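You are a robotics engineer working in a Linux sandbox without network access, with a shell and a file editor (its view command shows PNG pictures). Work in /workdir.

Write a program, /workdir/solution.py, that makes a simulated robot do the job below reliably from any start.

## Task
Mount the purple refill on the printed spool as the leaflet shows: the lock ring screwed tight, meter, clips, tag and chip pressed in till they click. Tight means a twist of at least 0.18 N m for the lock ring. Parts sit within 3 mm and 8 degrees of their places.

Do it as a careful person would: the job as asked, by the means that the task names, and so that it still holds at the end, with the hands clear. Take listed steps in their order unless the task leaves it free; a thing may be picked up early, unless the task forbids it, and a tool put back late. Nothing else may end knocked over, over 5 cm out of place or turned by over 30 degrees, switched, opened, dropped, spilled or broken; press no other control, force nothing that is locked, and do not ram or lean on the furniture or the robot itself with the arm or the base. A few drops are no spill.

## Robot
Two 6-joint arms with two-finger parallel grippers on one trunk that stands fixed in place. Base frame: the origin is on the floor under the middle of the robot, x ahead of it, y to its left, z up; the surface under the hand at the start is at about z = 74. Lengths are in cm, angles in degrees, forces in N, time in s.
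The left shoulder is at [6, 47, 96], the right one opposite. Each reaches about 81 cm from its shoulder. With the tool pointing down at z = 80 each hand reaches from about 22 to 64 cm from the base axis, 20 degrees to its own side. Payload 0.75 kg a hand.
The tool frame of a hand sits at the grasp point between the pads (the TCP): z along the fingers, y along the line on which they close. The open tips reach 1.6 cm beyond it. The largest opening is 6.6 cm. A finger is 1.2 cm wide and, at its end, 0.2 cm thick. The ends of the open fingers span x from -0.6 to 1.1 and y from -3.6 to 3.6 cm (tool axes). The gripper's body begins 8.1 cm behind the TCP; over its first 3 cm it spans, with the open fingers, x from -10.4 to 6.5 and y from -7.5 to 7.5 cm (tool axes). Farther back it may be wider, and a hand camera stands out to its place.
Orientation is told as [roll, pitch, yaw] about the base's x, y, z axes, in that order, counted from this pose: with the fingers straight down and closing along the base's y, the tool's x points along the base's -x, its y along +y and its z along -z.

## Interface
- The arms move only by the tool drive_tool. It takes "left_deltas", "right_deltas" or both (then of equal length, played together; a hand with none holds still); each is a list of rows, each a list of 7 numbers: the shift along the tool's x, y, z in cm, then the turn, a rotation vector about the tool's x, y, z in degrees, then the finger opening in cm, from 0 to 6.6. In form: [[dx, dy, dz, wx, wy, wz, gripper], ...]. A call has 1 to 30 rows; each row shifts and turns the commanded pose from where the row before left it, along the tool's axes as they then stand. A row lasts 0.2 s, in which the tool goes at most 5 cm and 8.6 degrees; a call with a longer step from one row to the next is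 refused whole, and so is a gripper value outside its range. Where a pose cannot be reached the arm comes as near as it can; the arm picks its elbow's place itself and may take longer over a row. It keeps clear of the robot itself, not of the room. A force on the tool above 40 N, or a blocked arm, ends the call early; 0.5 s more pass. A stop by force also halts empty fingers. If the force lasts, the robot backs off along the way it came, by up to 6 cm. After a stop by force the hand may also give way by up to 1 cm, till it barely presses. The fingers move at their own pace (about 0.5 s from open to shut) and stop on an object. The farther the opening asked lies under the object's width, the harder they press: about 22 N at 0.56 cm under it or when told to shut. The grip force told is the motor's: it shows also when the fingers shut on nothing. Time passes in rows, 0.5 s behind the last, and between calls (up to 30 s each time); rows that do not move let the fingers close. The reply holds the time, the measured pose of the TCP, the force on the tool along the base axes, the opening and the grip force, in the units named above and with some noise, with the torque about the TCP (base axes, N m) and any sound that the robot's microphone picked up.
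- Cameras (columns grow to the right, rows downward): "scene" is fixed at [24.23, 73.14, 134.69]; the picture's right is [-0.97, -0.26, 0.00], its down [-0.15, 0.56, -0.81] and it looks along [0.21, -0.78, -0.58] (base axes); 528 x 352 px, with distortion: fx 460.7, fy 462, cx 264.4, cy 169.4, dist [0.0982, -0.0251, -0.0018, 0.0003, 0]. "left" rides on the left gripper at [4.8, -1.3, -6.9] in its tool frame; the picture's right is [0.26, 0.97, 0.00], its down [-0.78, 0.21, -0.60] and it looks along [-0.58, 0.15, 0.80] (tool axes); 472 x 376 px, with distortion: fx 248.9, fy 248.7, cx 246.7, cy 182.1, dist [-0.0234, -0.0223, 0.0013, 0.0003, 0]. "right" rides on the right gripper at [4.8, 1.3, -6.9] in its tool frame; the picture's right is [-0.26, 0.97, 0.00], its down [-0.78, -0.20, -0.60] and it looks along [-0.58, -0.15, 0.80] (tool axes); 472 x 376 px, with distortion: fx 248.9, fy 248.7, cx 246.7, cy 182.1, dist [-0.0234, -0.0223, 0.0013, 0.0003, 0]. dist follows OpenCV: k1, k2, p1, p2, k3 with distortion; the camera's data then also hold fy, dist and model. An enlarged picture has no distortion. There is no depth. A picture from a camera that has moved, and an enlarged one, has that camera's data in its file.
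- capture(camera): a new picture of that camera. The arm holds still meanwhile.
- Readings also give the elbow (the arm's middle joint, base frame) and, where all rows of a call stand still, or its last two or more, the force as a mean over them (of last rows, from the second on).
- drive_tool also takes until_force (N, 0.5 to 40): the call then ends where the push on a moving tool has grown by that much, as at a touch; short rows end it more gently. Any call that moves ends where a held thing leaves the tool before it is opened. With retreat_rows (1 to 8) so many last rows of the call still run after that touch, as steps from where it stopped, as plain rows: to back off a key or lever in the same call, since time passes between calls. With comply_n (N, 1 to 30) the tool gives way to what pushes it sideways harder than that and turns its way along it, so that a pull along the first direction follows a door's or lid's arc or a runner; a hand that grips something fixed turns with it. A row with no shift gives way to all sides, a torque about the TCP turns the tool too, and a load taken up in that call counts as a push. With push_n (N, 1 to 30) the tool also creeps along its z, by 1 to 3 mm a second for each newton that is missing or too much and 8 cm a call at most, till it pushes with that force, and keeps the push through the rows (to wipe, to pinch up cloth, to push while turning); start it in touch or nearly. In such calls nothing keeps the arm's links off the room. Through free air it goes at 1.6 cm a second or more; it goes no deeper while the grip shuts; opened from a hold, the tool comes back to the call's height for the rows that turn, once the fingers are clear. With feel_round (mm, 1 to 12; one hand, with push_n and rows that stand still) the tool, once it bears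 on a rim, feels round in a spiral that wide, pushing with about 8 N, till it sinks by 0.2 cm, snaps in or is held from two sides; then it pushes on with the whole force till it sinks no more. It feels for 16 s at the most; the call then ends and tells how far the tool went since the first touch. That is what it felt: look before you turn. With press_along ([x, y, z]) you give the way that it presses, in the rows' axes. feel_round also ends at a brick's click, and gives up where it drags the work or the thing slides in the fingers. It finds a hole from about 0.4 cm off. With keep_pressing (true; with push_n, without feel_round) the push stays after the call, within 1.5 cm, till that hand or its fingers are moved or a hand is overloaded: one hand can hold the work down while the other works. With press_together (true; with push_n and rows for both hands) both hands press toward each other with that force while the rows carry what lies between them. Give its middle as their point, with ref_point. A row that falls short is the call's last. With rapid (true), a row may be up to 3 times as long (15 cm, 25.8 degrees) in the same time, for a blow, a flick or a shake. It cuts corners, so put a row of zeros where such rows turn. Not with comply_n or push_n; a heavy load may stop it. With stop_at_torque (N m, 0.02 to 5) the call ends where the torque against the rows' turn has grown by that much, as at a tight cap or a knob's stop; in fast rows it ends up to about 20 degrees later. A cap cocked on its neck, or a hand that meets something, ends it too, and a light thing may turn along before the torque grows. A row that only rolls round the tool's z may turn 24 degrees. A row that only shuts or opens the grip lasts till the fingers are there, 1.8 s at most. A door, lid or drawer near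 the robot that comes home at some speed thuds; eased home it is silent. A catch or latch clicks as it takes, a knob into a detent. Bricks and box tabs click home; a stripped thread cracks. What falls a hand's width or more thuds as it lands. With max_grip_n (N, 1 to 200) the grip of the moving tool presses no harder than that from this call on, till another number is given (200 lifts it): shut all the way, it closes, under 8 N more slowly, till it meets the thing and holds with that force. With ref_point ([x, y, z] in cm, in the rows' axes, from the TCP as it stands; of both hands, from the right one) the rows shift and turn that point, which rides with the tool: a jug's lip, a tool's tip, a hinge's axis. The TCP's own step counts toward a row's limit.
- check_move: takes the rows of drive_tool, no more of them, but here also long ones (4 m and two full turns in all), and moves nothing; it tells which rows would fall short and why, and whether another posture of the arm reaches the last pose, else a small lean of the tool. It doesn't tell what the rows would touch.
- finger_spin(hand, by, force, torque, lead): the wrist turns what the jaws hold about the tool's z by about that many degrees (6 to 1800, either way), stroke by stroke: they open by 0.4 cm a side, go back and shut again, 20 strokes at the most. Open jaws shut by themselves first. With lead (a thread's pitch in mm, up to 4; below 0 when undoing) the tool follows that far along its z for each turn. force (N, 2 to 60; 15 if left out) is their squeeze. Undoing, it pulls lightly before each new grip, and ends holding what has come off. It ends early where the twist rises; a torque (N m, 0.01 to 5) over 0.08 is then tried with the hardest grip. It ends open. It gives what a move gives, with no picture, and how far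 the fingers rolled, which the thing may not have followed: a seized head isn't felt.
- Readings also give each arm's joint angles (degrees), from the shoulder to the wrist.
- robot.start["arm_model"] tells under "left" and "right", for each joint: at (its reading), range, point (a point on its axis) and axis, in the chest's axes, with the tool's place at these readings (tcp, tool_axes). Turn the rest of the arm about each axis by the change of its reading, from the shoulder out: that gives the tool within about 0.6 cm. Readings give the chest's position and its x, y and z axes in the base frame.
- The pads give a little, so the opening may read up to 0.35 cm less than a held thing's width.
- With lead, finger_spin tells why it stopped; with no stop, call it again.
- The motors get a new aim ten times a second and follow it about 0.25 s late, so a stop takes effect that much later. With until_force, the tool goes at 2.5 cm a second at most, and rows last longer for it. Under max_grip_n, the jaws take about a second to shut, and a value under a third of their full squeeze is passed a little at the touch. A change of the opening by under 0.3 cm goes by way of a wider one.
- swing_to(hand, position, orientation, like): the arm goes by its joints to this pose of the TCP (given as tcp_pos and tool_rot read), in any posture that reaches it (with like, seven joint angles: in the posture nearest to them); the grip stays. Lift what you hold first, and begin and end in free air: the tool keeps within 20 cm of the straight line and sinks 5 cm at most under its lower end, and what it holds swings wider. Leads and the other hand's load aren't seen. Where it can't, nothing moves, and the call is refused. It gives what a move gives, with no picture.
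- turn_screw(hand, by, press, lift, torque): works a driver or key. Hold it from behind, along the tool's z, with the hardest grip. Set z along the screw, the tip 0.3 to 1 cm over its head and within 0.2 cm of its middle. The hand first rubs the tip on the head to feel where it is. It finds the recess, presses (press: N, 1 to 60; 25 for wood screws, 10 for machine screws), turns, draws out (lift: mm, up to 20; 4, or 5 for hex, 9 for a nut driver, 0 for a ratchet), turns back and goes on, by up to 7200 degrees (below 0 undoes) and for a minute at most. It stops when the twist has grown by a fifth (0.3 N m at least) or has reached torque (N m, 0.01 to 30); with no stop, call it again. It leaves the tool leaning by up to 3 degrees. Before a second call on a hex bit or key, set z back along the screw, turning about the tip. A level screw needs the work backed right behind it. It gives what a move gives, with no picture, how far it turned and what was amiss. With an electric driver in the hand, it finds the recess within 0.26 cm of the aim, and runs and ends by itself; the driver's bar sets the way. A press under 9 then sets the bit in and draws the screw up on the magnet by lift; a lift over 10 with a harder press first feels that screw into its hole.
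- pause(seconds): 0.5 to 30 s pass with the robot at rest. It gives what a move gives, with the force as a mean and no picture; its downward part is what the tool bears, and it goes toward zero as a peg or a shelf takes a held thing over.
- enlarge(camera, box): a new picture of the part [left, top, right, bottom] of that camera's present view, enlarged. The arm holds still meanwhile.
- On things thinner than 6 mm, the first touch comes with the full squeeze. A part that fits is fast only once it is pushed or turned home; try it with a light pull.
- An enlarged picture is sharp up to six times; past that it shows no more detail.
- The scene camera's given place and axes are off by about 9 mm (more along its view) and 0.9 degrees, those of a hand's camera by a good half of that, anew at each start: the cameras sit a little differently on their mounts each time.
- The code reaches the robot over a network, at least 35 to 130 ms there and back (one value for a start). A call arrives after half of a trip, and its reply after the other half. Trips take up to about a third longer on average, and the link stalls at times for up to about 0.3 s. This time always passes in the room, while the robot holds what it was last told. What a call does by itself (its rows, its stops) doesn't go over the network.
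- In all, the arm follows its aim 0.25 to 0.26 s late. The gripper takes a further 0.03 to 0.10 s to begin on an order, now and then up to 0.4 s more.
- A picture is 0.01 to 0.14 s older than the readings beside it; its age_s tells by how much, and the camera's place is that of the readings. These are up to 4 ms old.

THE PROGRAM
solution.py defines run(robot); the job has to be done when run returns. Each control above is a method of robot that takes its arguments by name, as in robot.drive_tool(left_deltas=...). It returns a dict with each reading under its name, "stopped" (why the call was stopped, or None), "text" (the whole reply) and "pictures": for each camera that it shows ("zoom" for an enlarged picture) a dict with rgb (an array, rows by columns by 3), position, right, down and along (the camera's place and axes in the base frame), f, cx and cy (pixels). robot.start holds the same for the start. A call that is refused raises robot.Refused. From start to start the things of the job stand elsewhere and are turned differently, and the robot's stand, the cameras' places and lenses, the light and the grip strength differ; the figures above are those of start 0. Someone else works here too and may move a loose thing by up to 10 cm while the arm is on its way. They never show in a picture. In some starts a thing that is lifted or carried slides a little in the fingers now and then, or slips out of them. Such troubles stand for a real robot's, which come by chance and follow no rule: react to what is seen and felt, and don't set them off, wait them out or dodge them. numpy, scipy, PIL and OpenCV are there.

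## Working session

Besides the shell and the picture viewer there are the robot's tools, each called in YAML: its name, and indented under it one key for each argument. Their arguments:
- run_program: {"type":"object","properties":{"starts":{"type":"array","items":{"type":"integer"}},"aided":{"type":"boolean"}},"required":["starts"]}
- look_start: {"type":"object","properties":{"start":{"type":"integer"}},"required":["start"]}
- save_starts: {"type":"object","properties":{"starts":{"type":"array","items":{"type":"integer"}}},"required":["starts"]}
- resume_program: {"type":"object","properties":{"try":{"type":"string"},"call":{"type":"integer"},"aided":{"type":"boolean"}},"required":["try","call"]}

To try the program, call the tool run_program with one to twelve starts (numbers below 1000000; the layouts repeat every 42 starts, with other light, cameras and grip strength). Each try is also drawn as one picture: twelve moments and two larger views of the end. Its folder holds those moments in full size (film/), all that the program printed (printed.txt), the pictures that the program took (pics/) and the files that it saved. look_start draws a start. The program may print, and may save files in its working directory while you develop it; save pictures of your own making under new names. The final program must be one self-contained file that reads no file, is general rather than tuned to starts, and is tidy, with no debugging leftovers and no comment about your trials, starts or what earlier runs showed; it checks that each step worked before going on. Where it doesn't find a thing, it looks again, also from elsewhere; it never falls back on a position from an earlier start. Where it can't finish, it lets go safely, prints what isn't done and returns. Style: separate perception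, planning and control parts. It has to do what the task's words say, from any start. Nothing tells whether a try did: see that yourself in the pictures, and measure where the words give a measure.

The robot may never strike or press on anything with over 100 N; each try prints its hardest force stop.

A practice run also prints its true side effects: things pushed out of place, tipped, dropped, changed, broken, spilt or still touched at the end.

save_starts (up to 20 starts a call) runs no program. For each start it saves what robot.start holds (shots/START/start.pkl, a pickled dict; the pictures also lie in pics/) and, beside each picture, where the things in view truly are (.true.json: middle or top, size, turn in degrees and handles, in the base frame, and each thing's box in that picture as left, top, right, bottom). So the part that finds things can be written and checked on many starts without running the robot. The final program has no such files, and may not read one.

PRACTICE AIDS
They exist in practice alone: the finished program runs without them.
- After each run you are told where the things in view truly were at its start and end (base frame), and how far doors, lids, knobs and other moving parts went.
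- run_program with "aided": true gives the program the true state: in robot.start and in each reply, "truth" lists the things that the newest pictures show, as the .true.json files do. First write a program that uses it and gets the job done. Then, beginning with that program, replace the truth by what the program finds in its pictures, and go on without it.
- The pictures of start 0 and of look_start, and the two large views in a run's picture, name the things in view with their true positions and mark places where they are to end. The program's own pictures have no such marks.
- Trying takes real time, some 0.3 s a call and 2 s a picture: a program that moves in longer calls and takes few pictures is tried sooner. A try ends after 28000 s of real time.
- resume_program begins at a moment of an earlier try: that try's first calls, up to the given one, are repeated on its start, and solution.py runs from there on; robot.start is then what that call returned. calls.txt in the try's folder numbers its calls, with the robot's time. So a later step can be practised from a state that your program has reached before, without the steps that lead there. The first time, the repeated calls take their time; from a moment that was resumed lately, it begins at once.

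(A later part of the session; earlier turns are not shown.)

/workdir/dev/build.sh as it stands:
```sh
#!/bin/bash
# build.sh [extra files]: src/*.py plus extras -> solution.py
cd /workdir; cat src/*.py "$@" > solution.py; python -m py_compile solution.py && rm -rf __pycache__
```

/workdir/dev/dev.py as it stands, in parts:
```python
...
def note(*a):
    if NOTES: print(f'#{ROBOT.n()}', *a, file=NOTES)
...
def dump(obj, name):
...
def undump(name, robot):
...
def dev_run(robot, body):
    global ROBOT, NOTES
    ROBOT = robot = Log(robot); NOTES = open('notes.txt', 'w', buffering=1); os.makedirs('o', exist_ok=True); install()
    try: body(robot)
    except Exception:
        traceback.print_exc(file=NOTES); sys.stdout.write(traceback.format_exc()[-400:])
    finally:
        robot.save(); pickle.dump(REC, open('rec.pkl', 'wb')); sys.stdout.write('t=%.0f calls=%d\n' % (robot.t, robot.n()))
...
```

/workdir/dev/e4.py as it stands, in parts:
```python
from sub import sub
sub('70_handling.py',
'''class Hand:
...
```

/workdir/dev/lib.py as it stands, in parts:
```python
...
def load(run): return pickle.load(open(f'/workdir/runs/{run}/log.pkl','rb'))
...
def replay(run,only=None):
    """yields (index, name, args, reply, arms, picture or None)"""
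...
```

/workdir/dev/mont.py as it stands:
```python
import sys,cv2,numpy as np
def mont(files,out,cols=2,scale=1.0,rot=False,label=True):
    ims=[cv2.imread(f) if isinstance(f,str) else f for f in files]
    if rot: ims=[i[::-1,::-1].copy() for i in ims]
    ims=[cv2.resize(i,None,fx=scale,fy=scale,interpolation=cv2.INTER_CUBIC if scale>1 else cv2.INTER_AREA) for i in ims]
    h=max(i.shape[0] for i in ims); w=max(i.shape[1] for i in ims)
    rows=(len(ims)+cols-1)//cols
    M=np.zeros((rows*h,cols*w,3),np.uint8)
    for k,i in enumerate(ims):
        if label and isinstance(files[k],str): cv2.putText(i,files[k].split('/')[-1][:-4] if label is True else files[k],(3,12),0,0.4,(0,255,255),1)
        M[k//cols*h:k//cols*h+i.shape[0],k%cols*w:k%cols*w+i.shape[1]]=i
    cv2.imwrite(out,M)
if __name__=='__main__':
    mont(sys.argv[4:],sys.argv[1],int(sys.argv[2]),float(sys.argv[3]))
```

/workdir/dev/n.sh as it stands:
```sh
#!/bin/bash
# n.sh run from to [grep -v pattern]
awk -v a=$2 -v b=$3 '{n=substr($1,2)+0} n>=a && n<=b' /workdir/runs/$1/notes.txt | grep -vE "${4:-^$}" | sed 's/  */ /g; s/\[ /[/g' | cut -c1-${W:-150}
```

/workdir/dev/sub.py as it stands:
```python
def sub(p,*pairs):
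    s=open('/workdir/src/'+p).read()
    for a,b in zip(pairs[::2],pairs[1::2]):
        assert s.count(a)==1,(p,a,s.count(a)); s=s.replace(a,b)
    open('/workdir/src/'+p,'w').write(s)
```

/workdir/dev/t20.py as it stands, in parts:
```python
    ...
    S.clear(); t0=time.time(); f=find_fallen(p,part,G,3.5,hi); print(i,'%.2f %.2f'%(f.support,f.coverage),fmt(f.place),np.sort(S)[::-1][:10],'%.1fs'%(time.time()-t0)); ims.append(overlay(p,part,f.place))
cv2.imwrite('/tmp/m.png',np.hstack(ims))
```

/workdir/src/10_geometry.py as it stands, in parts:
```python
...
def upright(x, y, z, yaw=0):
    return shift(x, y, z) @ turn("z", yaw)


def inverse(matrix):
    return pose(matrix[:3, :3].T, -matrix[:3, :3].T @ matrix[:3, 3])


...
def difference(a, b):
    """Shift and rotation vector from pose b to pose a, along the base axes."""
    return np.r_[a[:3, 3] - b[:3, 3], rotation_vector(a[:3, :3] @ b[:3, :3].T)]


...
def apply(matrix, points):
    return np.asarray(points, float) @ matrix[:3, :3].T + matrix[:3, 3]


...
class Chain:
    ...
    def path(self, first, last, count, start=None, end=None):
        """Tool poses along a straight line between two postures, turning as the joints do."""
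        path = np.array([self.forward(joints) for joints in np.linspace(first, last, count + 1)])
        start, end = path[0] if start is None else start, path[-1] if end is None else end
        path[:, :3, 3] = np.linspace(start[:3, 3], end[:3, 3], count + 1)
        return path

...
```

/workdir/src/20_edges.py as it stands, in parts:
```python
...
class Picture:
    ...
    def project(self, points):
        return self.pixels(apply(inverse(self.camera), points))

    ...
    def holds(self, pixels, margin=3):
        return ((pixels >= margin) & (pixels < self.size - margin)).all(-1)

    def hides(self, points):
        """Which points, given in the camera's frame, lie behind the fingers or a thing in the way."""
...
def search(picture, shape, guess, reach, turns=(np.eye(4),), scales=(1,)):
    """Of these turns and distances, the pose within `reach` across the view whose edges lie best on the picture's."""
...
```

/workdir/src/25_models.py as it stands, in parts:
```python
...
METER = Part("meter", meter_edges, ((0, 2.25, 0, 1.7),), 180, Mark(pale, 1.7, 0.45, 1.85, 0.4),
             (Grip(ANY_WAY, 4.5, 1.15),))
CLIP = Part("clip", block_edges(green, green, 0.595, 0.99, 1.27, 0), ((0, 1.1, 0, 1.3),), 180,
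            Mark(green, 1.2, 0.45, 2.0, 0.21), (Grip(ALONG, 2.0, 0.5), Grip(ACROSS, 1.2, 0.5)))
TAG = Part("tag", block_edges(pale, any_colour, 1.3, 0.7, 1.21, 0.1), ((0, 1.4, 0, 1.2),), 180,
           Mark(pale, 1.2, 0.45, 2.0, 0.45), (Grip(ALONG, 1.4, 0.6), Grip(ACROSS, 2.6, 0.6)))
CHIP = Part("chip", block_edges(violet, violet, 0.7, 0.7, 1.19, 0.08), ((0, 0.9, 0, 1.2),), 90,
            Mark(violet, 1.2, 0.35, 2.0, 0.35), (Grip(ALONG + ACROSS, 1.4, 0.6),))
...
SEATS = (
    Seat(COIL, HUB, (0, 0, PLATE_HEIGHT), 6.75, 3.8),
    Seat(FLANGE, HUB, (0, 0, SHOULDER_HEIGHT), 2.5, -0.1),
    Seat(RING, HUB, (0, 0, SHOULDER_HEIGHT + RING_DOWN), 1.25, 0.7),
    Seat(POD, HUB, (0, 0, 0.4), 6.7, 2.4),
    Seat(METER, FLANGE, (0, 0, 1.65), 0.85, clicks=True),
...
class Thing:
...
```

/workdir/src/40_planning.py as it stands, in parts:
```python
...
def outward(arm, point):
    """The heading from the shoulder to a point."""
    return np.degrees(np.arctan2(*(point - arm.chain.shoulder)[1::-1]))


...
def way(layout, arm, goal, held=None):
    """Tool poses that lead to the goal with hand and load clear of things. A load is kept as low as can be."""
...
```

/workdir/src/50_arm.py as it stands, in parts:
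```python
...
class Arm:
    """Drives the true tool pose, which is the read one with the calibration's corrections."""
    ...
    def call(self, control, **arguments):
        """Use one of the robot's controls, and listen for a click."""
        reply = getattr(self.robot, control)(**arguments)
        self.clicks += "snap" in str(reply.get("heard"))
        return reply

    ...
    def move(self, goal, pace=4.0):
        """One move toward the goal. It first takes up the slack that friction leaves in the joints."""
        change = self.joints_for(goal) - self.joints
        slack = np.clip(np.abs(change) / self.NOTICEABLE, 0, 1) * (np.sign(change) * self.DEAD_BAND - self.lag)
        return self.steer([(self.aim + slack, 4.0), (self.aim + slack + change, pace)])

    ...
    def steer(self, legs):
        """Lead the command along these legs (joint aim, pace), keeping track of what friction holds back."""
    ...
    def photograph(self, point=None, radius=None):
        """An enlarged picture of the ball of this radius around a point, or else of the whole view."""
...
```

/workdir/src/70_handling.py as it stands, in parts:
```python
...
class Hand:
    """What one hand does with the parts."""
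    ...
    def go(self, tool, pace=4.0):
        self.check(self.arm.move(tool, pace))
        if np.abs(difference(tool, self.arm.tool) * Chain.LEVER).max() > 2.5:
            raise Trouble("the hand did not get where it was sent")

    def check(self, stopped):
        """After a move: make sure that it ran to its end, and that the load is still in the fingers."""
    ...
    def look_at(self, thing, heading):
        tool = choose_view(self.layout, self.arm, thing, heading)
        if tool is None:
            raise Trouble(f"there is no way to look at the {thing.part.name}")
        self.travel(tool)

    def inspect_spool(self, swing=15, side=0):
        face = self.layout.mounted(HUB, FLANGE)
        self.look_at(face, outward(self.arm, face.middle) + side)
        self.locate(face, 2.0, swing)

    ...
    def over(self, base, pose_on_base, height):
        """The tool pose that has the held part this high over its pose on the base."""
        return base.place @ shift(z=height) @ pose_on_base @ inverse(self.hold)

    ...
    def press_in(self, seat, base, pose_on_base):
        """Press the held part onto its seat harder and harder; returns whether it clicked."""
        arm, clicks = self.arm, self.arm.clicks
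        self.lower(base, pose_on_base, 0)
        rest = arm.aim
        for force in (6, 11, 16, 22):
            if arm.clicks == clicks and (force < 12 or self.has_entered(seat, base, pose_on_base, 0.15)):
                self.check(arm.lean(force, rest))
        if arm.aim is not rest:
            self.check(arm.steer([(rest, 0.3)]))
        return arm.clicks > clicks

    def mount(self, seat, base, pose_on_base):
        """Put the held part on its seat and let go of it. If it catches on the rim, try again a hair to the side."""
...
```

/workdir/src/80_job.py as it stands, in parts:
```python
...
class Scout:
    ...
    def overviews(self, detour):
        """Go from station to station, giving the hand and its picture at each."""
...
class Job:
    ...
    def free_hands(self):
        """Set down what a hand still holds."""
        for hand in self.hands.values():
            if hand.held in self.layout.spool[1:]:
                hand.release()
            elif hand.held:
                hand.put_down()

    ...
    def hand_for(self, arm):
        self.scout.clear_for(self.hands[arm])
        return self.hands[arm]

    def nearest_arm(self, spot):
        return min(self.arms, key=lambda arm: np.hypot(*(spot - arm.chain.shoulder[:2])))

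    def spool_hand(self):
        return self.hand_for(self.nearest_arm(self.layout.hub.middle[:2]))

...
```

```bash
cd /workdir && W=175 dev/n.sh 035_start47 425 600 'identify (pod|clip|tag|chip|flange|hub)|descend' | grep -vE "identify[a-z_]* meter s0\.[0-5]" | head -60; echo; awk '/STEP the tag/,/STEP the chip/' runs/035_start47/notes.txt | sed 's/  */ /g; s/\[ /[/g' | cut -c1-170
```

```text
#426 lower 2.40 -> 2.45 [-0.01 -0. 0.09 -0.02 0.02] F[-3.9 2.7 7.4]
#426 slide_on True
#430 locate flange s0.95 c0.65 (42.10 15.47 78.52 y-85.5 l0.2) T[0.30 -0.13 -0.08 y1 tilt0]
#431 check_seat pod s1.00 c0.73 (42.06 15.38 74.28 y19.5 l0.4) [-0.03 -0.09 -0.05 0.45 -0. -0. ] T[0.27 -0.14 -0.12 y0 tilt0]
#431 PRINT Done: the pod.
#431 STEP the meter t=605
#431 survey 
#433 take meter left final=True w=4.5 askew=0.0 from (35.19 29.15 76.65 y-21.1 l0.0) to (42.22 15.31 82.92 y-55.5 l0.2) t=605
#436 locate meter s1.00 c1.00 (34.97 29.21 73.93 y-51.3 l0.2) T[0.27 -0.09 -0.07 y-0 tilt0]
#439 locate meter s1.00 c1.00 (35.04 29.19 73.87 y-51.2 l0.2) T[0.34 -0.11 -0.13 y-0 tilt0]
#443 grab opening 4.25/4.50
#444 check_hold meter s1.00 c0.88 (35.01 29.13 73.89 y-51.2 l0.7) [-0.01 -0. 0.02 -0.55 0.17 0.04] T[0.42 -0.17 -0.11 y-0 tilt1] open 4.25
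#446 check_hold meter s1.00 c0.88 (35.05 29.13 75.91 y-51.3 l0.6) [-0.01 0. 0.01 0.03 0.05 0.03] T[0.35 -0.06 -0.09 y-0 tilt1] open 4.25
#450 !! drive_tool ['stopped in row 5 (left hand): the held thing left the tool; the commanded pose is now the measured one']
#450 PRINT Trouble with the meter: the meter slipped out of the fingers.
#450 survey 
#455 identify meter s0.62 c0.42 (32.51 -8.25 73.91 y-146.7 l0.0) T[-9.29 -23.85 -6.49 y-60 tilt0]
#500 identify meter s0.77 c0.13 (33.07 -7.85 73.89 y-125.8 l0.0) T[-8.73 -23.45 -6.51 y-39 tilt0]
#514 identify meter s0.62 c0.48 (32.52 -8.24 73.91 y-147.1 l0.0) T[-9.28 -23.84 -6.49 y-60 tilt0]
#521 identify_fallen meter s0.89 c1.00 (41.90 15.89 79.58 y-87.4 l0.8) T[0.11 0.28 -0.82 y-0 tilt0]
#523 take meter left final=False w=4.5 askew=0 from (41.81 16.23 82.48 y-72.3 l25.4) to (32.63 2.90 76.79 y15.0 l26.0) t=691
#525 locate meter s0.95 c1.00 (42.08 15.49 80.25 y-87.2 l0.2) T[0.28 -0.11 -0.15 y-0 tilt0]
#528 locate meter s0.33 c1.00 (42.48 14.54 79.63 y-87.1 l0.1) T[0.68 -1.06 -0.77 y-0 tilt0]
#528 PRINT Trouble with the meter: the meter is not where it was.
#528 survey 
#578 identify meter s1.00 c0.26 (32.95 -7.62 73.90 y-146.9 l0.0) T[-8.85 -23.22 -6.50 y-60 tilt0]
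#591 identify meter s0.62 c0.48 (32.45 -8.12 73.91 y-147.3 l0.0) T[-9.35 -23.72 -6.49 y-60 tilt0]
#598 identify_fallen meter s0.67 c0.61 (32.83 -7.28 75.06 y-136.3 l30.4) T[-9.35 -23.07 -5.34 y-49 tilt0]
#599 identify_fallen meter s0.88 c1.00 (42.00 15.78 80.50 y-87.1 l0.3) T[0.21 0.18 0.10 y-0 tilt0]

#766 STEP the tag t=1154
#766 survey 
#768 take tag left final=True w=2.6 askew=0.0 from (32.52 -8.54 76.24 y-57.3 l18.0) to (37.23 15.16 81.32 y4.6 l17.8) t=1154
#772 locate tag s0.99 c1.00 (32.56 -8.64 74.06 y32.6 l0.1) T[0.26 -0.14 0.06 y1 tilt0]
#774 locate tag s1.00 c1.00 (32.59 -8.66 74.01 y32.6 l0.0) T[0.29 -0.16 0.01 y1 tilt0]
#778 descend [-0.18 0.07 -0.31]
#779 grab opening 2.48/2.60
#780 check_hold tag s1.00 c0.60 (32.46 -8.70 74.03 y32.6 l0.2) [-0.02 0.03 0.02 0.09 0.21 0.07] T[0.26 -0.20 0.03 y1 tilt0] open 2.48
#782 check_hold tag s1.00 c0.60 (32.40 -8.42 75.82 y32.7 l0.8) [-0.01 0.01 0.01 0.12 0.09 0.06] T[0.21 -0.12 0.02 y1 tilt1] open 2.48
#788 check_hold tag s0.94 c0.60 (37.39 15.00 81.31 y94.9 l0.4) [-0. -0. 0. 0.01 -0.11 0.15] T[0.39 -0.10 0.01 y-0 tilt0] open 2.48
#789 locate flange s0.98 c0.21 (42.02 15.55 78.60 y-85.3 l0.2) T[0.32 -0.15 0.00 y-0 tilt0]
#791 descend [0.15 0.04 -0.07]
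#792 check_hold tag s1.00 c0.70 (37.61 15.21 80.07 y94.7 l0.2) [-0.01 -0.02 0.01 -0.01 0.11 0.04] T[0.31 -0.09 -0.03 y1 tilt1] open 2.48
#793 follow flange s0.97 c0.17 (42.05 15.56 78.58 y-85.3 l0.1) [0.02 0. -0.02 0. -0.04 0.01] T[0.35 -0.14 -0.02 y-0 tilt0]
#796 descend [0.22 -0.07 0.12]
#798 lower 0.00 -> 0.05 [-0.03 0.06 0.03 -0.08 0.06] F[0.2 1.3 1.9]
#799 !! drive_tool ['heard: snap']
#799 lean 6 J6 76 Tz -0.10 z 81.01 F[0.7 0.7 4.6]
#800 !! drive_tool ['heard: pop']
#800 press_in True
#805 locate flange s0.98 c0.53 (42.02 15.58 78.54 y-86.4 l0.1) T[0.32 -0.12 -0.06 y-0 tilt0]
#806 check_seat tag s1.00 c1.00 (37.46 15.40 79.07 y92.0 l0.1) [0. 0.1 0.11 -0.04 -0.04 -1.6 ] T[0.37 -0.00 -0.03 y0 tilt0]
#806 PRINT Done: the tag.
#806 STEP the chip t=1214
```

```bash
cd /workdir && grep -hoE "heard: [a-z, ]+" runs/0{25,26,27,28,29,30,31,35}*/notes.txt | sort | uniq -c; grep -E "heard:.*pop" runs/0*/notes.txt | sed 's#runs/##; s#/notes.txt##' | cut -c1-100; echo; grep -E "slipped" runs/0{25,26,27,28,29,30,31,35}*/notes.txt | sed 's#runs/##; s#/notes.txt##' | cut -c1-120; ls runs | cut -c1-3 | uniq -c | tail -12
```

```text
      1 heard: pop
    191 heard: snap
035_start47:#800    !! drive_tool ['heard: pop']

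025_start0:#445 PRINT Trouble with the pod: the pod slipped out of the fingers.
025_start10:#185 PRINT Trouble with the flange: the flange slipped out of the fingers.
025_start7:#507 PRINT Trouble with the flange: the flange slipped out of the fingers.
025_start7:#683 PRINT Trouble with the flange: the flange slipped out of the fingers.
028_start12:#301 PRINT Trouble with the flange: the flange slipped out of the fingers.
035_start43:#124 PRINT Trouble with the hub: the hub slipped out of the fingers.
035_start43:#220 PRINT Trouble with the flange: the flange slipped out of the fingers.
035_start47:#450 PRINT Trouble with the meter: the meter slipped out of the fingers.
035_start49:#516 PRINT Trouble with the meter: the meter slipped out of the fingers.
035_start51:#135 PRINT Trouble with the flange: the flange slipped out of the fingers.
      3 024
     12 025
      1 026
      2 027
      2 028
     12 029
     10 030
      5 031
      4 032
      3 033
      4 034
      8 035
```

```bash
cd /workdir/dev && cat > t_tmp.py <<'E'
from lib import *
L=load('035_start47')
for i in range(796,803):
    n,k,r=L[i]
    rows=np.array(k.get('left_deltas',[[0]*7]))
    print(i,n,len(rows),rows[:,:6].sum(0), r.get('left_tcp_pos'), r.get('left_tool_rot'), r.get('left_ft_force'), r.get('left_opening'), r.get('heard'))
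E
python t_tmp.py; cd ..; grep -hE "lean [0-9]+ .*|heard: snap|lower 0.00" runs/035_start4[3456]/notes.txt | grep -v "J6.*Tz 0.[23]" | awk '/lower 0.00/{printf "\n%s ", $5} /snap/{printf "SNAP "} /lean/{printf "[%s z%s %s] ", $3,$9,$NF}' | cut -c1-170 | head -30
```

```text
796 drive_tool 16 [-0.14 -0.14 -0.01 -0.02 -0.1  -0.14] [37.27, 15.45, 82.12] [-0.6, -17.8, 8.4] [0.6, -1.3, -1.0] 2.48 None
797 drive_tool 5 [ 0.89  0.38  1.43 -0.77  0.57  0.61] [37.24, 15.47, 81.47] [-0.8, -17.9, 8.3] [-0.4, -0.6, 3.9] 2.48 None
798 drive_tool 16 [-0.14 -0.21 -0.33  0.33 -0.1  -0.25] [37.03, 15.58, 81.2] [-0.4, -17.7, 8.2] [0.2, 1.3, 1.9] 2.48 None
799 drive_tool 4 [ 0.68  0.33  0.51 -0.71  1.35 -0.77] [36.98, 15.62, 81.17] [-0.6, -16.9, 8.6] [0.7, 0.7, 4.6] 2.48 snap
800 drive_tool 4 [-0.67 -0.33 -0.52  0.71 -1.35  0.77] [37.01, 15.56, 81.21] [-0.5, -17.3, 8.3] [-1.3, 1.2, 3.8] 2.48 pop
801 drive_tool 1 [0. 0. 0. 0. 0. 0.] [37.03, 15.51, 81.23] [-0.4, -17.5, 8.3] [-0.9, 3.1, 0.7] 3.58 None
802 drive_tool 4 [-1.06 -0.32 -3.08  0.66 -0.18 -0.3 ] [36.88, 15.59, 83.37] [0.3, -17.0, 8.3] [0.4, 0.4, -2.9] 3.58 None
[4 z82.74 ]] [4 z82.76 1.4]] [4 z82.76 0.7]] [4 z82.75 0.9]] [4 z82.74 1.7]] [4 z82.72 ]] [4 z82.72 -0.1]] [4 z82.71 0.2]] [4 z82.67 0.8]] [4 z82.64 0.5]] [4 z82.64 4.3]]
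0.03 
0.16 SNAP [6 z81.16 10.1]] 
0.15 SNAP [6 z81.27 10.4]] 
0.15 SNAP [6 z81.36 5.8]] 
0.22 SNAP [6 z81.28 5.7]] [4 z82.84 ]] [4 z82.82 2.4]] [4 z82.80 0.5]] [4 z82.77 4.5]] [4 z82.75 ]] [4 z82.73 -0.5]] [4 z82.71 -0.1]] [4 z82.70 -0.1]] [4 z82.68 -0.2]] [4
0.14 SNAP [6 z83.01 8.6]] 
0.10 SNAP [6 z81.27 10.2]] 
0.08 SNAP [6 z81.13 11.3]] 
0.07 SNAP [6 z81.12 7.6]] 
0.21 SNAP [6 z81.24 9.4]] [4 z82.99 0.1]] [4 z82.98 0.3]] [4 z82.94 0.8]] [4 z82.92 -0.2]] [4 z82.92 -0.4]] [4 z82.90 0.7]] [4 z82.88 -0.4]] [4 z82.87 -0.2]] [4 z82.88 0.
-0.00 SNAP 
0.05 
0.12 SNAP [6 z81.44 10.9]] 
0.08 SNAP [6 z81.21 6.8]] 
0.12 SNAP [6 z81.39 8.1]] [4 z82.86 2.5]] [4 z82.85 0.6]] [4 z82.80 1.5]] [4 z82.78 1.8]] [4 z82.76 0.2]] [4 z82.74 2.8]] [4 z82.72 0.9]] [4 z82.71 0.2]] [4 z82.67 1.2]] 
0.03 
-0.01 SNAP [6 z81.16 ]] 
0.04 SNAP [6 z80.92 8.7]] SNAP 
-0.01 
0.07 SNAP [6 z81.15 11.6]] 
```

```bash
cd /workdir && grep -E "held thing left|slack" runs/0{25,26,27,28,29,30,31,35}*/notes.txt | sed 's#runs/##; s#/notes.txt##; s/  */ /g' | cut -c1-90; cd dev; cat > t_tmp.py <<'E'
import glob,re
for f in sorted(glob.glob('/workdir/runs/0[23][5-90-1]_*/notes.txt')):
    if not any(x in f for x in ('/029','/030','/031','/035')): continue
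    for l in open(f):
        m=re.search(r'check_hold (\w+( ring)?) s(\S+) c\S+ \(.*?\) \[(.*?)\]',l)
        if m:
            v=[float(x) for x in m.group(4).split()]
            if abs(v[2])>0.2 or max(abs(v[3]),abs(v[4]))>3.5: print(f[14:25],l.split()[0],m.group(1),m.group(3),v)
E
python t_tmp.py
```

```text
025_start0:#444 slack 0.2 3.74
025_start0:#445 !! drive_tool ['stopped in row 1 (left hand): the held thing left the tool
025_start10:#184 slack 0.6 5.72
025_start10:#185 !! drive_tool ['stopped in row 1 (right hand): the held thing left the to
025_start7:#507 !! drive_tool ['stopped in row 2 (right hand): the held thing left the too
025_start7:#682 slack 0.1 1.34
025_start7:#683 !! drive_tool ['stopped in row 1 (right hand): the held thing left the too
028_start12:#301 !! drive_tool ['stopped in row 2 (right hand): the held thing left the to
030_start26:#220 !! drive_tool ['stopped in row 11 (left hand): the held thing left the to
035_start43:#124 !! drive_tool ['stopped in row 6 (left hand): the held thing left the too
035_start43:#220 !! drive_tool ['stopped in row 5 (right hand): the held thing left the to
035_start47:#450 !! drive_tool ['stopped in row 5 (left hand): the held thing left the too
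035_start49:#515 slack 0.0 3.19
035_start49:#516 !! drive_tool ['stopped in row 1 (left hand): the held thing left the too
035_start51:#134 slack 0.6 5.7
035_start51:#135 !! drive_tool ['stopped in row 1 (left hand): the held thing left the too
029_start19 #411 pod 0.90 [0.02, -0.06, 0.39, 0.08, -0.1, -0.0]
029_start4/ #417 meter 0.95 [0.13, -0.02, 0.39, 0.04, 0.26, 0.14]
029_start8/ #260 flange 0.75 [-0.02, -0.02, -0.45, -1.28, 1.27, 0.11]
030_start17 #144 flange 0.86 [0.01, -0.03, 0.22, 0.03, 0.01, -0.16]
030_start21 #221 lock ring 0.98 [0.0, -0.01, -0.36, -1.32, 0.26, -0.07]
030_start22 #109 hub 0.93 [-0.03, 0.04, -0.68, 0.43, 0.47, -0.03]
030_start24 #594 clip 1.00 [0.05, -0.09, -0.23, -7.1, -4.48, 0.52]
030_start25 #170 flange 0.88 [-0.02, 0.02, -0.43, 1.34, 1.49, -0.29]
031_start0/ #207 flange 0.91 [-0.07, -0.03, -0.65, -0.88, 3.74, 0.19]
031_start0/ #210 flange 0.84 [-0.15, -0.03, -0.08, -2.2, 8.07, 0.1]
031_start26 #199 flange 0.85 [-0.01, -0.01, -0.24, -1.22, 1.01, 0.2]
035_start43 #497 pod 0.96 [0.01, -0.01, -0.49, -0.13, -0.12, -0.0]
035_start44 #158 flange 0.96 [0.04, 0.06, -0.51, 0.38, -0.03, 0.09]
035_start46 #212 flange 0.75 [-0.14, -0.44, 0.31, -0.29, 0.55, 0.9]
035_start47 #413 pod 0.96 [0.07, -0.07, -0.29, -0.19, -0.45, 0.0]
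035_start49 #244 flange 0.92 [0.02, 0.01, -0.27, 1.06, -1.16, -0.62]
035_start50 #454 clip 0.94 [-0.04, 0.01, 0.13, -2.34, -5.06, -0.67]
```

```bash
cd /workdir && W=175 dev/n.sh 035_start46 452 500 'identify (pod|clip|tag|chip|flange|hub)' | head -24; W=175 dev/n.sh 035_start47 599 700 'identify (pod|clip|tag|chip|flange|hub)|descend' | head -24; ls runs/035_start49/o | grep meter | sed -n '8,40p' | tr '\n' ' '
```

```text
#453 locate flange s0.97 c0.59 (36.54 24.09 78.59 y174.0 l0.1) T[-0.06 -0.41 -0.01 y-0 tilt0]
#454 check_seat pod s0.98 c0.77 (36.56 24.05 74.34 y54.3 l0.1) [0.02 -0.04 -0.03 0.05 0.15 0. ] T[0.06 -0.45 -0.06 y0 tilt0]
#454 PRINT Done: the pod.
#454 STEP the meter t=610
#454 survey 
#456 take meter left final=True w=4.5 askew=0.0 from (63.18 32.87 76.77 y-8.6 l10.0) to (36.50 24.09 83.09 y-6.0 l10.1) t=610
#460 locate meter s1.00 c1.00 (63.39 32.80 73.95 y-8.4 l0.0) T[-0.11 -0.31 -0.05 y-0 tilt0]
#462 locate meter s1.00 c1.00 (63.42 32.77 73.96 y-8.4 l0.1) T[-0.08 -0.33 -0.04 y-0 tilt0]
#466 descend [0.38 -0.07 0.66]
#468 PRINT Trouble with the meter: the fingers did not get hold of the meter.
#468 survey 
#473 identify meter s0.59 c1.00 (41.76 14.18 73.85 y44.0 l0.2) T[-21.73 -18.92 -0.15 y52 tilt0]
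#474 identify meter s1.00 c1.00 (63.28 32.85 73.96 y-8.4 l0.3) T[-0.22 -0.26 -0.04 y-0 tilt0]
#475 identify meter s0.57 c1.00 (41.73 14.20 73.84 y44.1 l0.2) T[-21.76 -18.90 -0.16 y52 tilt0]
#482 locate flange s0.99 c0.62 (36.42 24.13 78.56 y174.1 l0.0) T[-0.18 -0.37 -0.04 y0 tilt0]
#482 locate flange s0.87 c0.63 (36.42 24.13 78.56 y-5.9 l0.0) T[-0.18 -0.37 -0.04 y-180 tilt0]
#484 take meter left final=True w=4.5 askew=0.0 from (63.09 32.84 76.81 y6.6 l18.0) to (36.21 24.10 83.10 y9.1 l18.0) t=644
#487 locate meter s1.00 c1.00 (63.42 32.80 73.97 y-8.3 l0.1) T[-0.08 -0.31 -0.03 y-0 tilt0]
#490 locate meter s0.99 c1.00 (63.45 32.79 73.94 y-8.1 l0.3) T[-0.05 -0.31 -0.06 y-0 tilt0]
#492 descend [0.02 0.07 -0.08]
#493 grab opening 4.26/4.50
#494 check_hold meter s0.98 c0.90 (63.48 32.85 73.98 y-8.1 l0.6) [0.03 0.01 0.04 0.48 0.02 -0. ] T[-0.02 -0.35 -0.02 y-0 tilt0] open 4.26
#496 check_hold meter s0.99 c0.90 (63.28 32.81 75.35 y-8.3 l0.6) [-0. 0. -0. 0.03 0.03 -0.02] T[-0.11 -0.40 -0.05 y-0 tilt1] open 4.26
#599 identify_fallen meter s0.88 c1.00 (42.00 15.78 80.50 y-87.1 l0.3) T[0.21 0.18 0.10 y-0 tilt0]
#601 take meter left final=False w=4.5 askew=0 from (42.08 15.60 83.25 y-72.1 l0.3) to (51.19 27.05 76.65 y15.0 l0.0) t=840
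#603 locate meter s0.93 c1.00 (42.07 15.55 80.35 y-87.2 l0.2) T[0.27 -0.05 -0.05 y-0 tilt0]
#606 locate meter s0.94 c1.00 (42.06 15.48 80.31 y-87.1 l0.2) T[0.26 -0.12 -0.09 y-0 tilt0]
#611 grab opening 4.26/4.50
#612 check_hold meter s0.98 c0.88 (42.03 15.49 80.28 y-87.0 l0.4) [-0.01 0.01 -0.03 -0.08 0.26 0.15] T[0.23 -0.11 -0.12 y0 tilt0] open 4.26
#614 check_hold meter s0.98 c0.88 (41.76 15.70 82.17 y-87.0 l0.9) [0. 0. 0. 0.05 -0.07 0.03] T[0.27 -0.10 -0.13 y-0 tilt1] open 4.26
#614 put_down (51.00 27.00 73.90 y0.0 l0.0)
#620 check_hold meter s1.00 c0.88 (51.06 26.85 75.59 y0.4 l0.3) [-0.01 0. 0.01 0.15 0.24 0.06] T[0.37 -0.05 -0.11 y0 tilt0] open 4.26
#625 locate meter s1.00 c1.00 (50.87 26.94 73.80 y0.0 l0.2) T[0.38 0.04 -0.20 y0 tilt0]
#625 survey 
#631 identify meter s0.61 c0.44 (32.47 -8.20 73.91 y32.4 l0.0) T[-18.03 -35.10 -0.09 y32 tilt0]
#632 identify meter s1.00 c0.60 (50.71 26.89 73.86 y0.3 l0.1) T[0.21 -0.01 -0.14 y0 tilt0]
#646 identify meter s0.54 c1.00 (32.55 -8.75 73.79 y32.7 l0.1) T[-17.95 -35.65 -0.21 y33 tilt0]
#649 locate flange s0.98 c0.65 (41.99 15.57 78.53 y-85.5 l0.2) T[0.29 -0.13 -0.07 y1 tilt0]
#649 locate flange s0.87 c0.65 (41.99 15.57 78.53 y94.5 l0.2) T[0.29 -0.13 -0.07 y-180 tilt0]
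#651 take meter left final=True w=4.5 askew=0.0 from (50.85 26.97 76.65 y30.3 l0.0) to (42.11 15.41 82.93 y-55.5 l0.2) t=991
#653 locate meter s1.00 c1.00 (50.84 26.96 73.85 y-0.0 l0.2) T[0.35 0.06 -0.15 y-0 tilt0]
#656 locate meter s1.00 c1.00 (50.90 26.97 73.80 y0.0 l0.2) T[0.40 0.07 -0.20 y0 tilt0]
#660 grab opening 4.25/4.50
#661 check_hold meter s1.00 c0.88 (50.84 27.05 73.82 y-0.0 l0.5) [-0.02 0. 0.02 -0.06 0.25 -0.04] T[0.45 0.05 -0.18 y-0 tilt0] open 4.25
#663 check_hold meter s1.00 c0.88 (50.82 27.11 75.63 y0.2 l0.6) [-0. -0. 0.01 -0.09 -0. -0.02] T[0.43 0.01 -0.17 y0 tilt0] open 4.25
#669 check_hold meter s1.00 c0.88 (42.17 15.51 82.89 y-85.4 l0.3) [0. -0.01 -0.01 -0.28 0.02 -0.01] T[0.37 -0.09 -0.11 y1 tilt0] open 4.25
#670 locate flange s0.97 c0.30 (41.93 15.58 78.52 y-85.3 l0.1) T[0.23 -0.12 -0.08 y1 tilt0]
0156_locate_meter.jpg 0501_locate_meter.jpg 0504_locate_meter.jpg 0510_check_hold_meter.jpg 0512_check_hold_meter.jpg 0524_identify_meter.jpg 0525_identify_meter.jpg 0533_identify_meter.jpg 0538_identify_meter.jpg 0539_identify_meter.jpg 0554_identify_meter.jpg 0561_identify_meter.jpg 0564_identify_meter.jpg 0573_identify_meter.jpg 0574_identify_meter.jpg 0575_identify_meter.jpg 0578_identify_meter.jpg 0579_identify_meter.jpg 0580_identify_meter.jpg 0584_identify_meter.jpg 0585_identify_meter.jpg 0586_identify_meter.jpg 0587_identify_fallen_meter.jpg 0588_identify_fallen_meter.jpg 0589_identify_fallen_meter.jpg 0590_identify_fallen_meter.jpg 0591_identify_fallen_meter.jpg 0592_identify_fallen_meter.jpg 0595_identify_meter.jpg 0596_identify_meter.jpg 0597_identify_meter.jpg 0598_identify_fallen_meter.jpg 0599_identify_fallen_meter.jpg 
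```

```bash
cd /workdir/dev && cat > t_tmp.py <<'E'
from lib import *
ims=[]
for i,n,k,r,arms,p in replay('035_start49', set(range(517,940))):
    if p is None: continue
    u=p.project(np.array([[41.0,3.4,74.8]]))[0]
    z=apply(inverse(p.camera),[41,3.4,74.8])[2]
    s=p.focal*2.3/z
    if z>0 and p.holds(u[None],s)[0] and not p.hides(apply(inverse(p.camera),[[41,3.4,74.8]]))[0]:
        x,y=u.astype(int); h=int(s*1.6)
        c=cv2.copyMakeBorder(p.rgb.astype(np.uint8),h,h,h,h,0)[y:y+2*h,x:x+2*h]
        ims.append((s,i,cv2.resize(c,(240,240),interpolation=cv2.INTER_CUBIC)))
ims.sort(key=lambda e:-e[0]); print([(round(s),i) for s,i,_ in ims][:12])
cv2.imwrite('/tmp/m.png',np.hstack([e[2] for e in ims[:4]])[...,::-1])
E
python t_tmp.py
```

```text
[(29, 921), (28, 831), (26, 828), (26, 687), (26, 757), (26, 587), (26, 918), (24, 589), (24, 830), (23, 920), (19, 664), (19, 829)]
```

View /tmp/m.png

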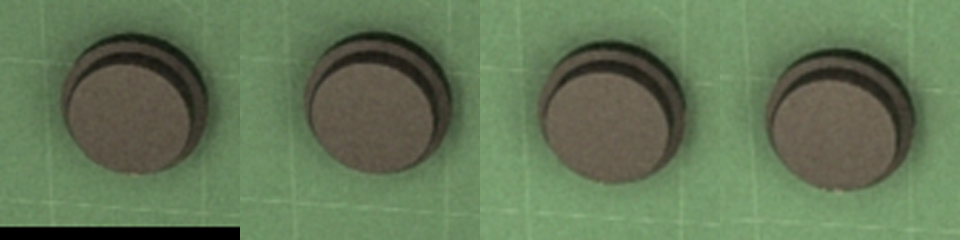

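```bash
cd /workdir/dev && python - <<'E'
from sub import sub
sub('50_arm.py', '''        """Use one of the robot's controls, and listen for a click."""
        reply = getattr(self.robot, control)(**arguments)
        self.clicks += "snap" in str(reply.get("heard"))
''', '''        """Use one of the robot's controls, and listen for a part that clicks in or pops out again."""
        reply = getattr(self.robot, control)(**arguments)
        heard = str(reply.get("heard"))
        self.clicks += heard.count("snap") - heard.count("pop")
''')
sub('70_handling.py', '''        rest = arm.aim
        for force''', '''        rest, before = arm.aim, arm.joints
        for force''', '''self.check(arm.steer([(rest, 0.3)]))''', '''self.check(arm.steer([(rest + arm.joints - before, 0.3)]))''')
E
cat > drop2.py <<'E'
def forcing(seed, todo):
    """lets go of a part in the middle of a carry"""
    rng = np.random.default_rng(seed); armed = {}
    ap = Hand.approach; dl = Arm.deltas
    def deltas(s, rows):
        d = dl(s, rows)
        if s in armed:
            w, k = armed.pop(s)
            for row in list(d.values())[0][int(k * len(rows)):]: row[6] = min(w + 0.4, 6.6)
        return d
    def approach(s, base, pose_on_base, height):
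        if todo.get(s.held.part):
            todo[s.held.part] -= 1
            goal = s.over(base, pose_on_base, height)
            legs = way(s.layout, s.arm, goal, s.held)
            pts = [s.arm.tool] + legs; L = np.array([np.linalg.norm(difference(a, b)[:3]) for a, b in zip(pts, pts[1:])])
            u = L.sum() - rng.uniform(0, min(L.sum(), 22)); k = int(np.searchsorted(np.cumsum(L), u)); f = 1 - (np.cumsum(L)[k] - u) / max(L[k], 1e-6)
            for tool in legs[:k]: s.go(tool, 3.0)
            armed[s.arm] = (s.grip.width, max(f - 0.25, 0)); note('FORCED DROP', s.held.part.name, 'leg', k, 'f=%.2f' % f, L)
            s.arm.move(legs[k], 3.0); s.arm.grip = min(s.grip.width + 0.4, 6.6)
            s.arm.opening = 0; s.arm.squeeze = 20; s.check(None)
        ap(s, base, pose_on_base, height)
    Hand.approach = approach; Arm.deltas = deltas
def state_for(robot, step):
    import glob
    for f in sorted(glob.glob('/workdir/runs/0*_start*/log.pkl'), reverse=True):
        d = os.path.dirname(f)
        if os.path.basename(d) == RESUME[0]: return f'{d}/st_{RESUME[1]}.pkl'
E
cat > drop3.py <<'E'
def run(robot):
    def body(robot):
        global JOB, BASE
        BASE = RESUME[1]; JOB = J = undump(f'/workdir/runs/{RESUME[0]}/st_{BASE}.pkl', robot)
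        forcing(SEED, {METER: 1, CLIP: 2, TAG: 1, CHIP: 1}); gone = []
        for seat in SEATS[4:]:
            try: J.mount(seat)
            except Trouble as t:
                note(t); th = [x for x in J.layout.loose if x.fallen]
                for x in th: J.layout.loose.remove(x); gone.append(x)
                J.free_hands()
                for x in J.layout.things: x.sure = True
        J.layout.loose += gone
        hand = J.spool_hand(); hand.arm.grip = 6.6; hand.inspect_spool(); hand.arm.photograph(); T = {}
        for t in robot.seen: T[(t['name'], round(t['centre'][0]), round(t['centre'][1]))] = t
        for hand, picture in J.scout.overviews(np.eye(4)):
            for t in robot.seen: T[(t['name'], round(t['centre'][0]), round(t['centre'][1]))] = t
        dump(J, f'st_{ROBOT.n()}.pkl')
        for t in T.values():
            if t['name'] in ('humidity meter', 'filament clip', 'material tag', 'colour chip'):
                sys.stdout.write('%s r=%.1f z=%s tilt=%s\n' % (t['name'], np.hypot(*(t['centre'][:2] - J.layout.hub.place[:2, 3])), t['foot_top_z'], t['tilt']))
    dev_run(robot, body)
E
cd ..; for s in 44 45 50 51; do grep -H "STEP the meter" runs/035_start$s/notes.txt; done; echo "RESUME=('035_start44', $(grep 'STEP the meter' runs/035_start44/notes.txt | cut -d' ' -f1 | tr -d '#')); SEED=1" > dev/cfg.py; dev/build.sh dev/dev.py dev/drop2.py dev/drop3.py dev/cfg.py; cat dev/cfg.py
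```

```text
runs/035_start44/notes.txt:#361 STEP the meter t=526
runs/035_start45/notes.txt:#449 STEP the meter t=637
runs/035_start50/notes.txt:#406 STEP the meter t=566
runs/035_start51/notes.txt:#394 STEP the meter t=546
RESUME=('035_start44', 361); SEED=1
```

resume_program:
  try: "035_start44"
  call: 361
  aided: true

```text
start 44: the program ran to its end; ended at 663 s after 110 calls; force stops 0; side effects: none; picture: runs/036_start44/film.png
truly, at the start (base frame, cm): spool hub middle [39.0, 1.2, 77.5], turned -90.0 degrees; refill coil middle [47.7, 21.0, 76.1], turned 34.0 degrees; spool flange middle [47.2, -16.8, 74.6], turned 4.0 degrees; desiccant pod middle [32.9, -17.7, 76.8], turned -81.0 degrees; lock ring middle [24.0, -6.0, 74.6], turned -111.0 degrees; humidity meter middle [27.1, 12.8, 74.8], turned 82.0 degrees; filament clip middle [27.3, 19.8, 74.6], turned 164.0 degrees; filament clip middle [32.5, 21.8, 74.6], turned 42.0 degrees; material tag middle [24.5, -20.2, 74.6], turned -111.0 degrees; colour chip middle [55.1, -4.9, 74.6], turned 128.0 degrees; folded blue t-shirt middle [55.0, -44.8, 77.1], turned -89.0 degrees; blue pulley middle [37.0, 33.0, 74.8], turned 90.0 degrees; folded blue t-shirt middle [55.8, -44.3, 75.0], turned -91.0 degrees
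truly, at the end (base frame, cm): spool hub middle [36.0, 5.0, 77.5], turned -27.0 degrees; refill coil middle [36.0, 5.1, 76.5], turned 37.0 degrees; spool flange middle [36.0, 5.0, 79.2], turned -27.0 degrees; desiccant pod middle [36.0, 4.9, 77.2], turned -64.0 degrees; lock ring middle [36.0, 5.0, 80.4], turned -41.0 degrees; humidity meter middle [27.0, 12.6, 74.8], turned 81.0 degrees; filament clip middle [36.6, 14.5, 74.6], turned -83.0 degrees; filament clip middle [34.9, 17.0, 74.6], turned 25.0 degrees; material tag middle [26.6, -15.3, 74.6], turned -88.0 degrees; colour chip middle [48.7, 1.4, 74.6], turned 158.0 degrees; brown mailer right inner wall middle [32.3, 42.9, 74.1], turned to -0.0 degrees (shut 90.0, open 0.0); blue pulley middle [37.0, 33.0, 74.8], turned 90.0 degrees; brown mailer right wall top middle [32.3, 46.2, 74.1], turned to -0.0 degrees (shut 90.0, open 0.0); brown mailer right outer wall middle [32.3, 49.6, 74.1], turned to -0.0 degrees (shut 90.0, open 0.0); brown mailer right front ear middle [24.2, 50.8, 74.1], turned to -0.0 degrees (shut 90.0, open 0.0); brown mailer right back ear middle [40.3, 50.8, 74.1], turned to 0.0 degrees (shut 90.0, open 0.0)
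truly, parts that move: brown mailer right inner wall turns from 90 (shut) to 0 (open) degrees: -0 at the start, -0 to -0 on the way, -0 at the end; brown mailer right wall top turns from 90 (shut) to 0 (open) degrees: -0 at the start, -0 to -0 on the way, -0 at the end; brown mailer right outer wall turns from 90 (shut) to 0 (open) degrees: -0 at the start, -0 to -0 on the way, -0 at the end; brown mailer right back ear turns from 90 (shut) to 0 (open) degrees: 0 at the start, 0 to 0 on the way, 0 at the end; brown mailer right front ear turns from 90 (shut) to 0 (open) degrees: -0 at the start, -0 to -0 on the way, -0 at the end; brown mailer right lid wing turns from 90 (shut) to 0 (open) degrees: 0 at the start, 0 to 0 on the way, 0 at the end
humidity meter r=11.7 z=[74.0, 75.7] tilt=0
filament clip r=9.7 z=[74.0, 75.2] tilt=90
filament clip r=12.2 z=[74.0, 75.3] tilt=0
material tag r=22.1 z=[74.0, 75.2] tilt=0
colour chip r=13.4 z=[74.0, 75.2] tilt=0
t=662 calls=471
```

```bash
cd /workdir && cat dev/cfg.py && ls runs | tail -3 && grep -E "FORCED" runs/036_start44/notes.txt | cut -c1-120 && git status 2>/dev/null | head -2; grep -n "heard" src/50_arm.py; grep -n "rest, before" src/70_handling.py
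```

```text
RESUME=('035_start44', 361); SEED=1
035_start50
035_start51
036_start44
#377 FORCED DROP meter leg 1 f=0.20 [ 7.   11.93  0.21]
#394 FORCED DROP clip leg 2 f=0.58 [ 0.    5.33  7.   16.    1.94]
#412 FORCED DROP clip leg 3 f=0.54 [0.   7.26 5.   5.18 0.18]
#430 FORCED DROP tag leg 1 f=0.70 [ 0.   16.62  7.    6.84  2.  ]
#449 FORCED DROP chip leg 3 f=0.56 [ 0.   10.09  7.   11.92  1.66]
56:        heard = str(reply.get("heard"))
57:        self.clicks += heard.count("snap") - heard.count("pop")
232:        rest, before = arm.aim, arm.joints
```

```bash
cd /workdir && ls runs/036_start44/st_* && cat > dev/look1.py <<'E'
def run(robot):
    def body(robot):
        global JOB, BASE
        BASE = 471; JOB = J = undump(f'/workdir/runs/036_start44/st_471.pkl', robot)
        ims = []
        for part, x, y in ((CLIP, 36.6, 14.5), (CLIP, 34.9, 17.0), (TAG, 26.6, -15.3), (CHIP, 48.7, 1.4)):
            th = Thing(part, upright(x, y, J.layout.table, 0))
            hand = J.hand_for(J.nearest_arm(np.array([x, y]))); row = []
            for side in (-60, 10, 80):
                hand.look_at(th, outward(hand.arm, th.middle) + side)
                row.append(hand.arm.photograph(th.middle, 1.8).rgb)
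            ims.append(np.vstack(row))
        cv2.imwrite('views.png', cv2.resize(np.hstack(ims), None, fx=.6, fy=.6, interpolation=cv2.INTER_AREA)[..., ::-1])
    dev_run(robot, body)
E
dev/build.sh dev/dev.py dev/look1.py
```

```text
runs/036_start44/st_471.pkl
```

resume_program:
  try: "036_start44"
  call: 471
  aided: true

```text
start 44: the program ran to its end; ended at 722 s after 38 calls; force stops 0; side effects: none; picture: runs/037_start44/film.png
truly, at the start (base frame, cm): spool hub middle [39.0, 1.2, 77.5], turned -90.0 degrees; refill coil middle [47.7, 21.0, 76.1], turned 34.0 degrees; spool flange middle [47.2, -16.8, 74.6], turned 4.0 degrees; desiccant pod middle [32.9, -17.7, 76.8], turned -81.0 degrees; lock ring middle [24.0, -6.0, 74.6], turned -111.0 degrees; humidity meter middle [27.1, 12.8, 74.8], turned 82.0 degrees; filament clip middle [27.3, 19.8, 74.6], turned 164.0 degrees; filament clip middle [32.5, 21.8, 74.6], turned 42.0 degrees; material tag middle [24.5, -20.2, 74.6], turned -111.0 degrees; colour chip middle [55.1, -4.9, 74.6], turned 128.0 degrees; folded blue t-shirt middle [55.0, -44.8, 77.1], turned -89.0 degrees; blue pulley middle [37.0, 33.0, 74.8], turned 90.0 degrees; folded blue t-shirt middle [55.8, -44.3, 75.0], turned -91.0 degrees
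truly, at the end (base frame, cm): spool hub middle [36.0, 5.0, 77.5], turned -27.0 degrees; refill coil middle [36.0, 5.1, 76.5], turned 37.0 degrees; spool flange middle [36.0, 5.0, 79.2], turned -27.0 degrees; desiccant pod middle [36.0, 4.9, 77.2], turned -64.0 degrees; lock ring middle [36.0, 5.0, 80.4], turned -41.0 degrees; humidity meter middle [27.0, 12.6, 74.8], turned 81.0 degrees; filament clip middle [37.2, 12.2, 74.9], turned 147.0 degrees; filament clip middle [34.9, 17.0, 74.6], turned 25.0 degrees; material tag middle [26.6, -15.3, 74.6], turned -88.0 degrees; colour chip middle [48.7, 1.4, 74.6], turned 158.0 degrees; leaflet middle [71.5, 0.4, 87.3], turned -78.0 degrees; blue pulley middle [37.0, 33.0, 74.8], turned 90.0 degrees; folded blue t-shirt middle [55.0, -44.8, 77.1], turned -89.0 degrees; folded blue t-shirt middle [55.8, -44.3, 75.0], turned -91.0 degrees; brown mailer right inner wall middle [32.3, 42.9, 74.1], turned to -0.0 degrees (shut 90.0, open 0.0); brown mailer right wall top middle [32.3, 46.2, 74.1], turned to -0.0 degrees (shut 90.0, open 0.0)
truly, parts that move: brown mailer right inner wall turns from 90 (shut) to 0 (open) degrees: -0 at the start, -0 to -0 on the way, -0 at the end; brown mailer right wall top turns from 90 (shut) to 0 (open) degrees: -0 at the start, -0 to -0 on the way, -0 at the end; brown mailer right outer wall turns from 90 (shut) to 0 (open) degrees: -0 at the start, -0 to -0 on the way, -0 at the end; brown mailer right front ear turns from 90 (shut) to 0 (open) degrees: -0 at the start, -0 to -0 on the way, -0 at the end; brown mailer right back ear turns from 90 (shut) to 0 (open) degrees: 0 at the start, 0 to 0 on the way, 0 at the end; brown mailer right lid wing turns from 90 (shut) to 0 (open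) degrees: 0 at the start, 0 to 0 on the way, 0 at the end
[ WARN:0@265.282] global loadsave.cpp:1063 imwrite_ Unsupported depth image for selected encoder is fallbacked to CV_8U.
t=722 calls=509
```

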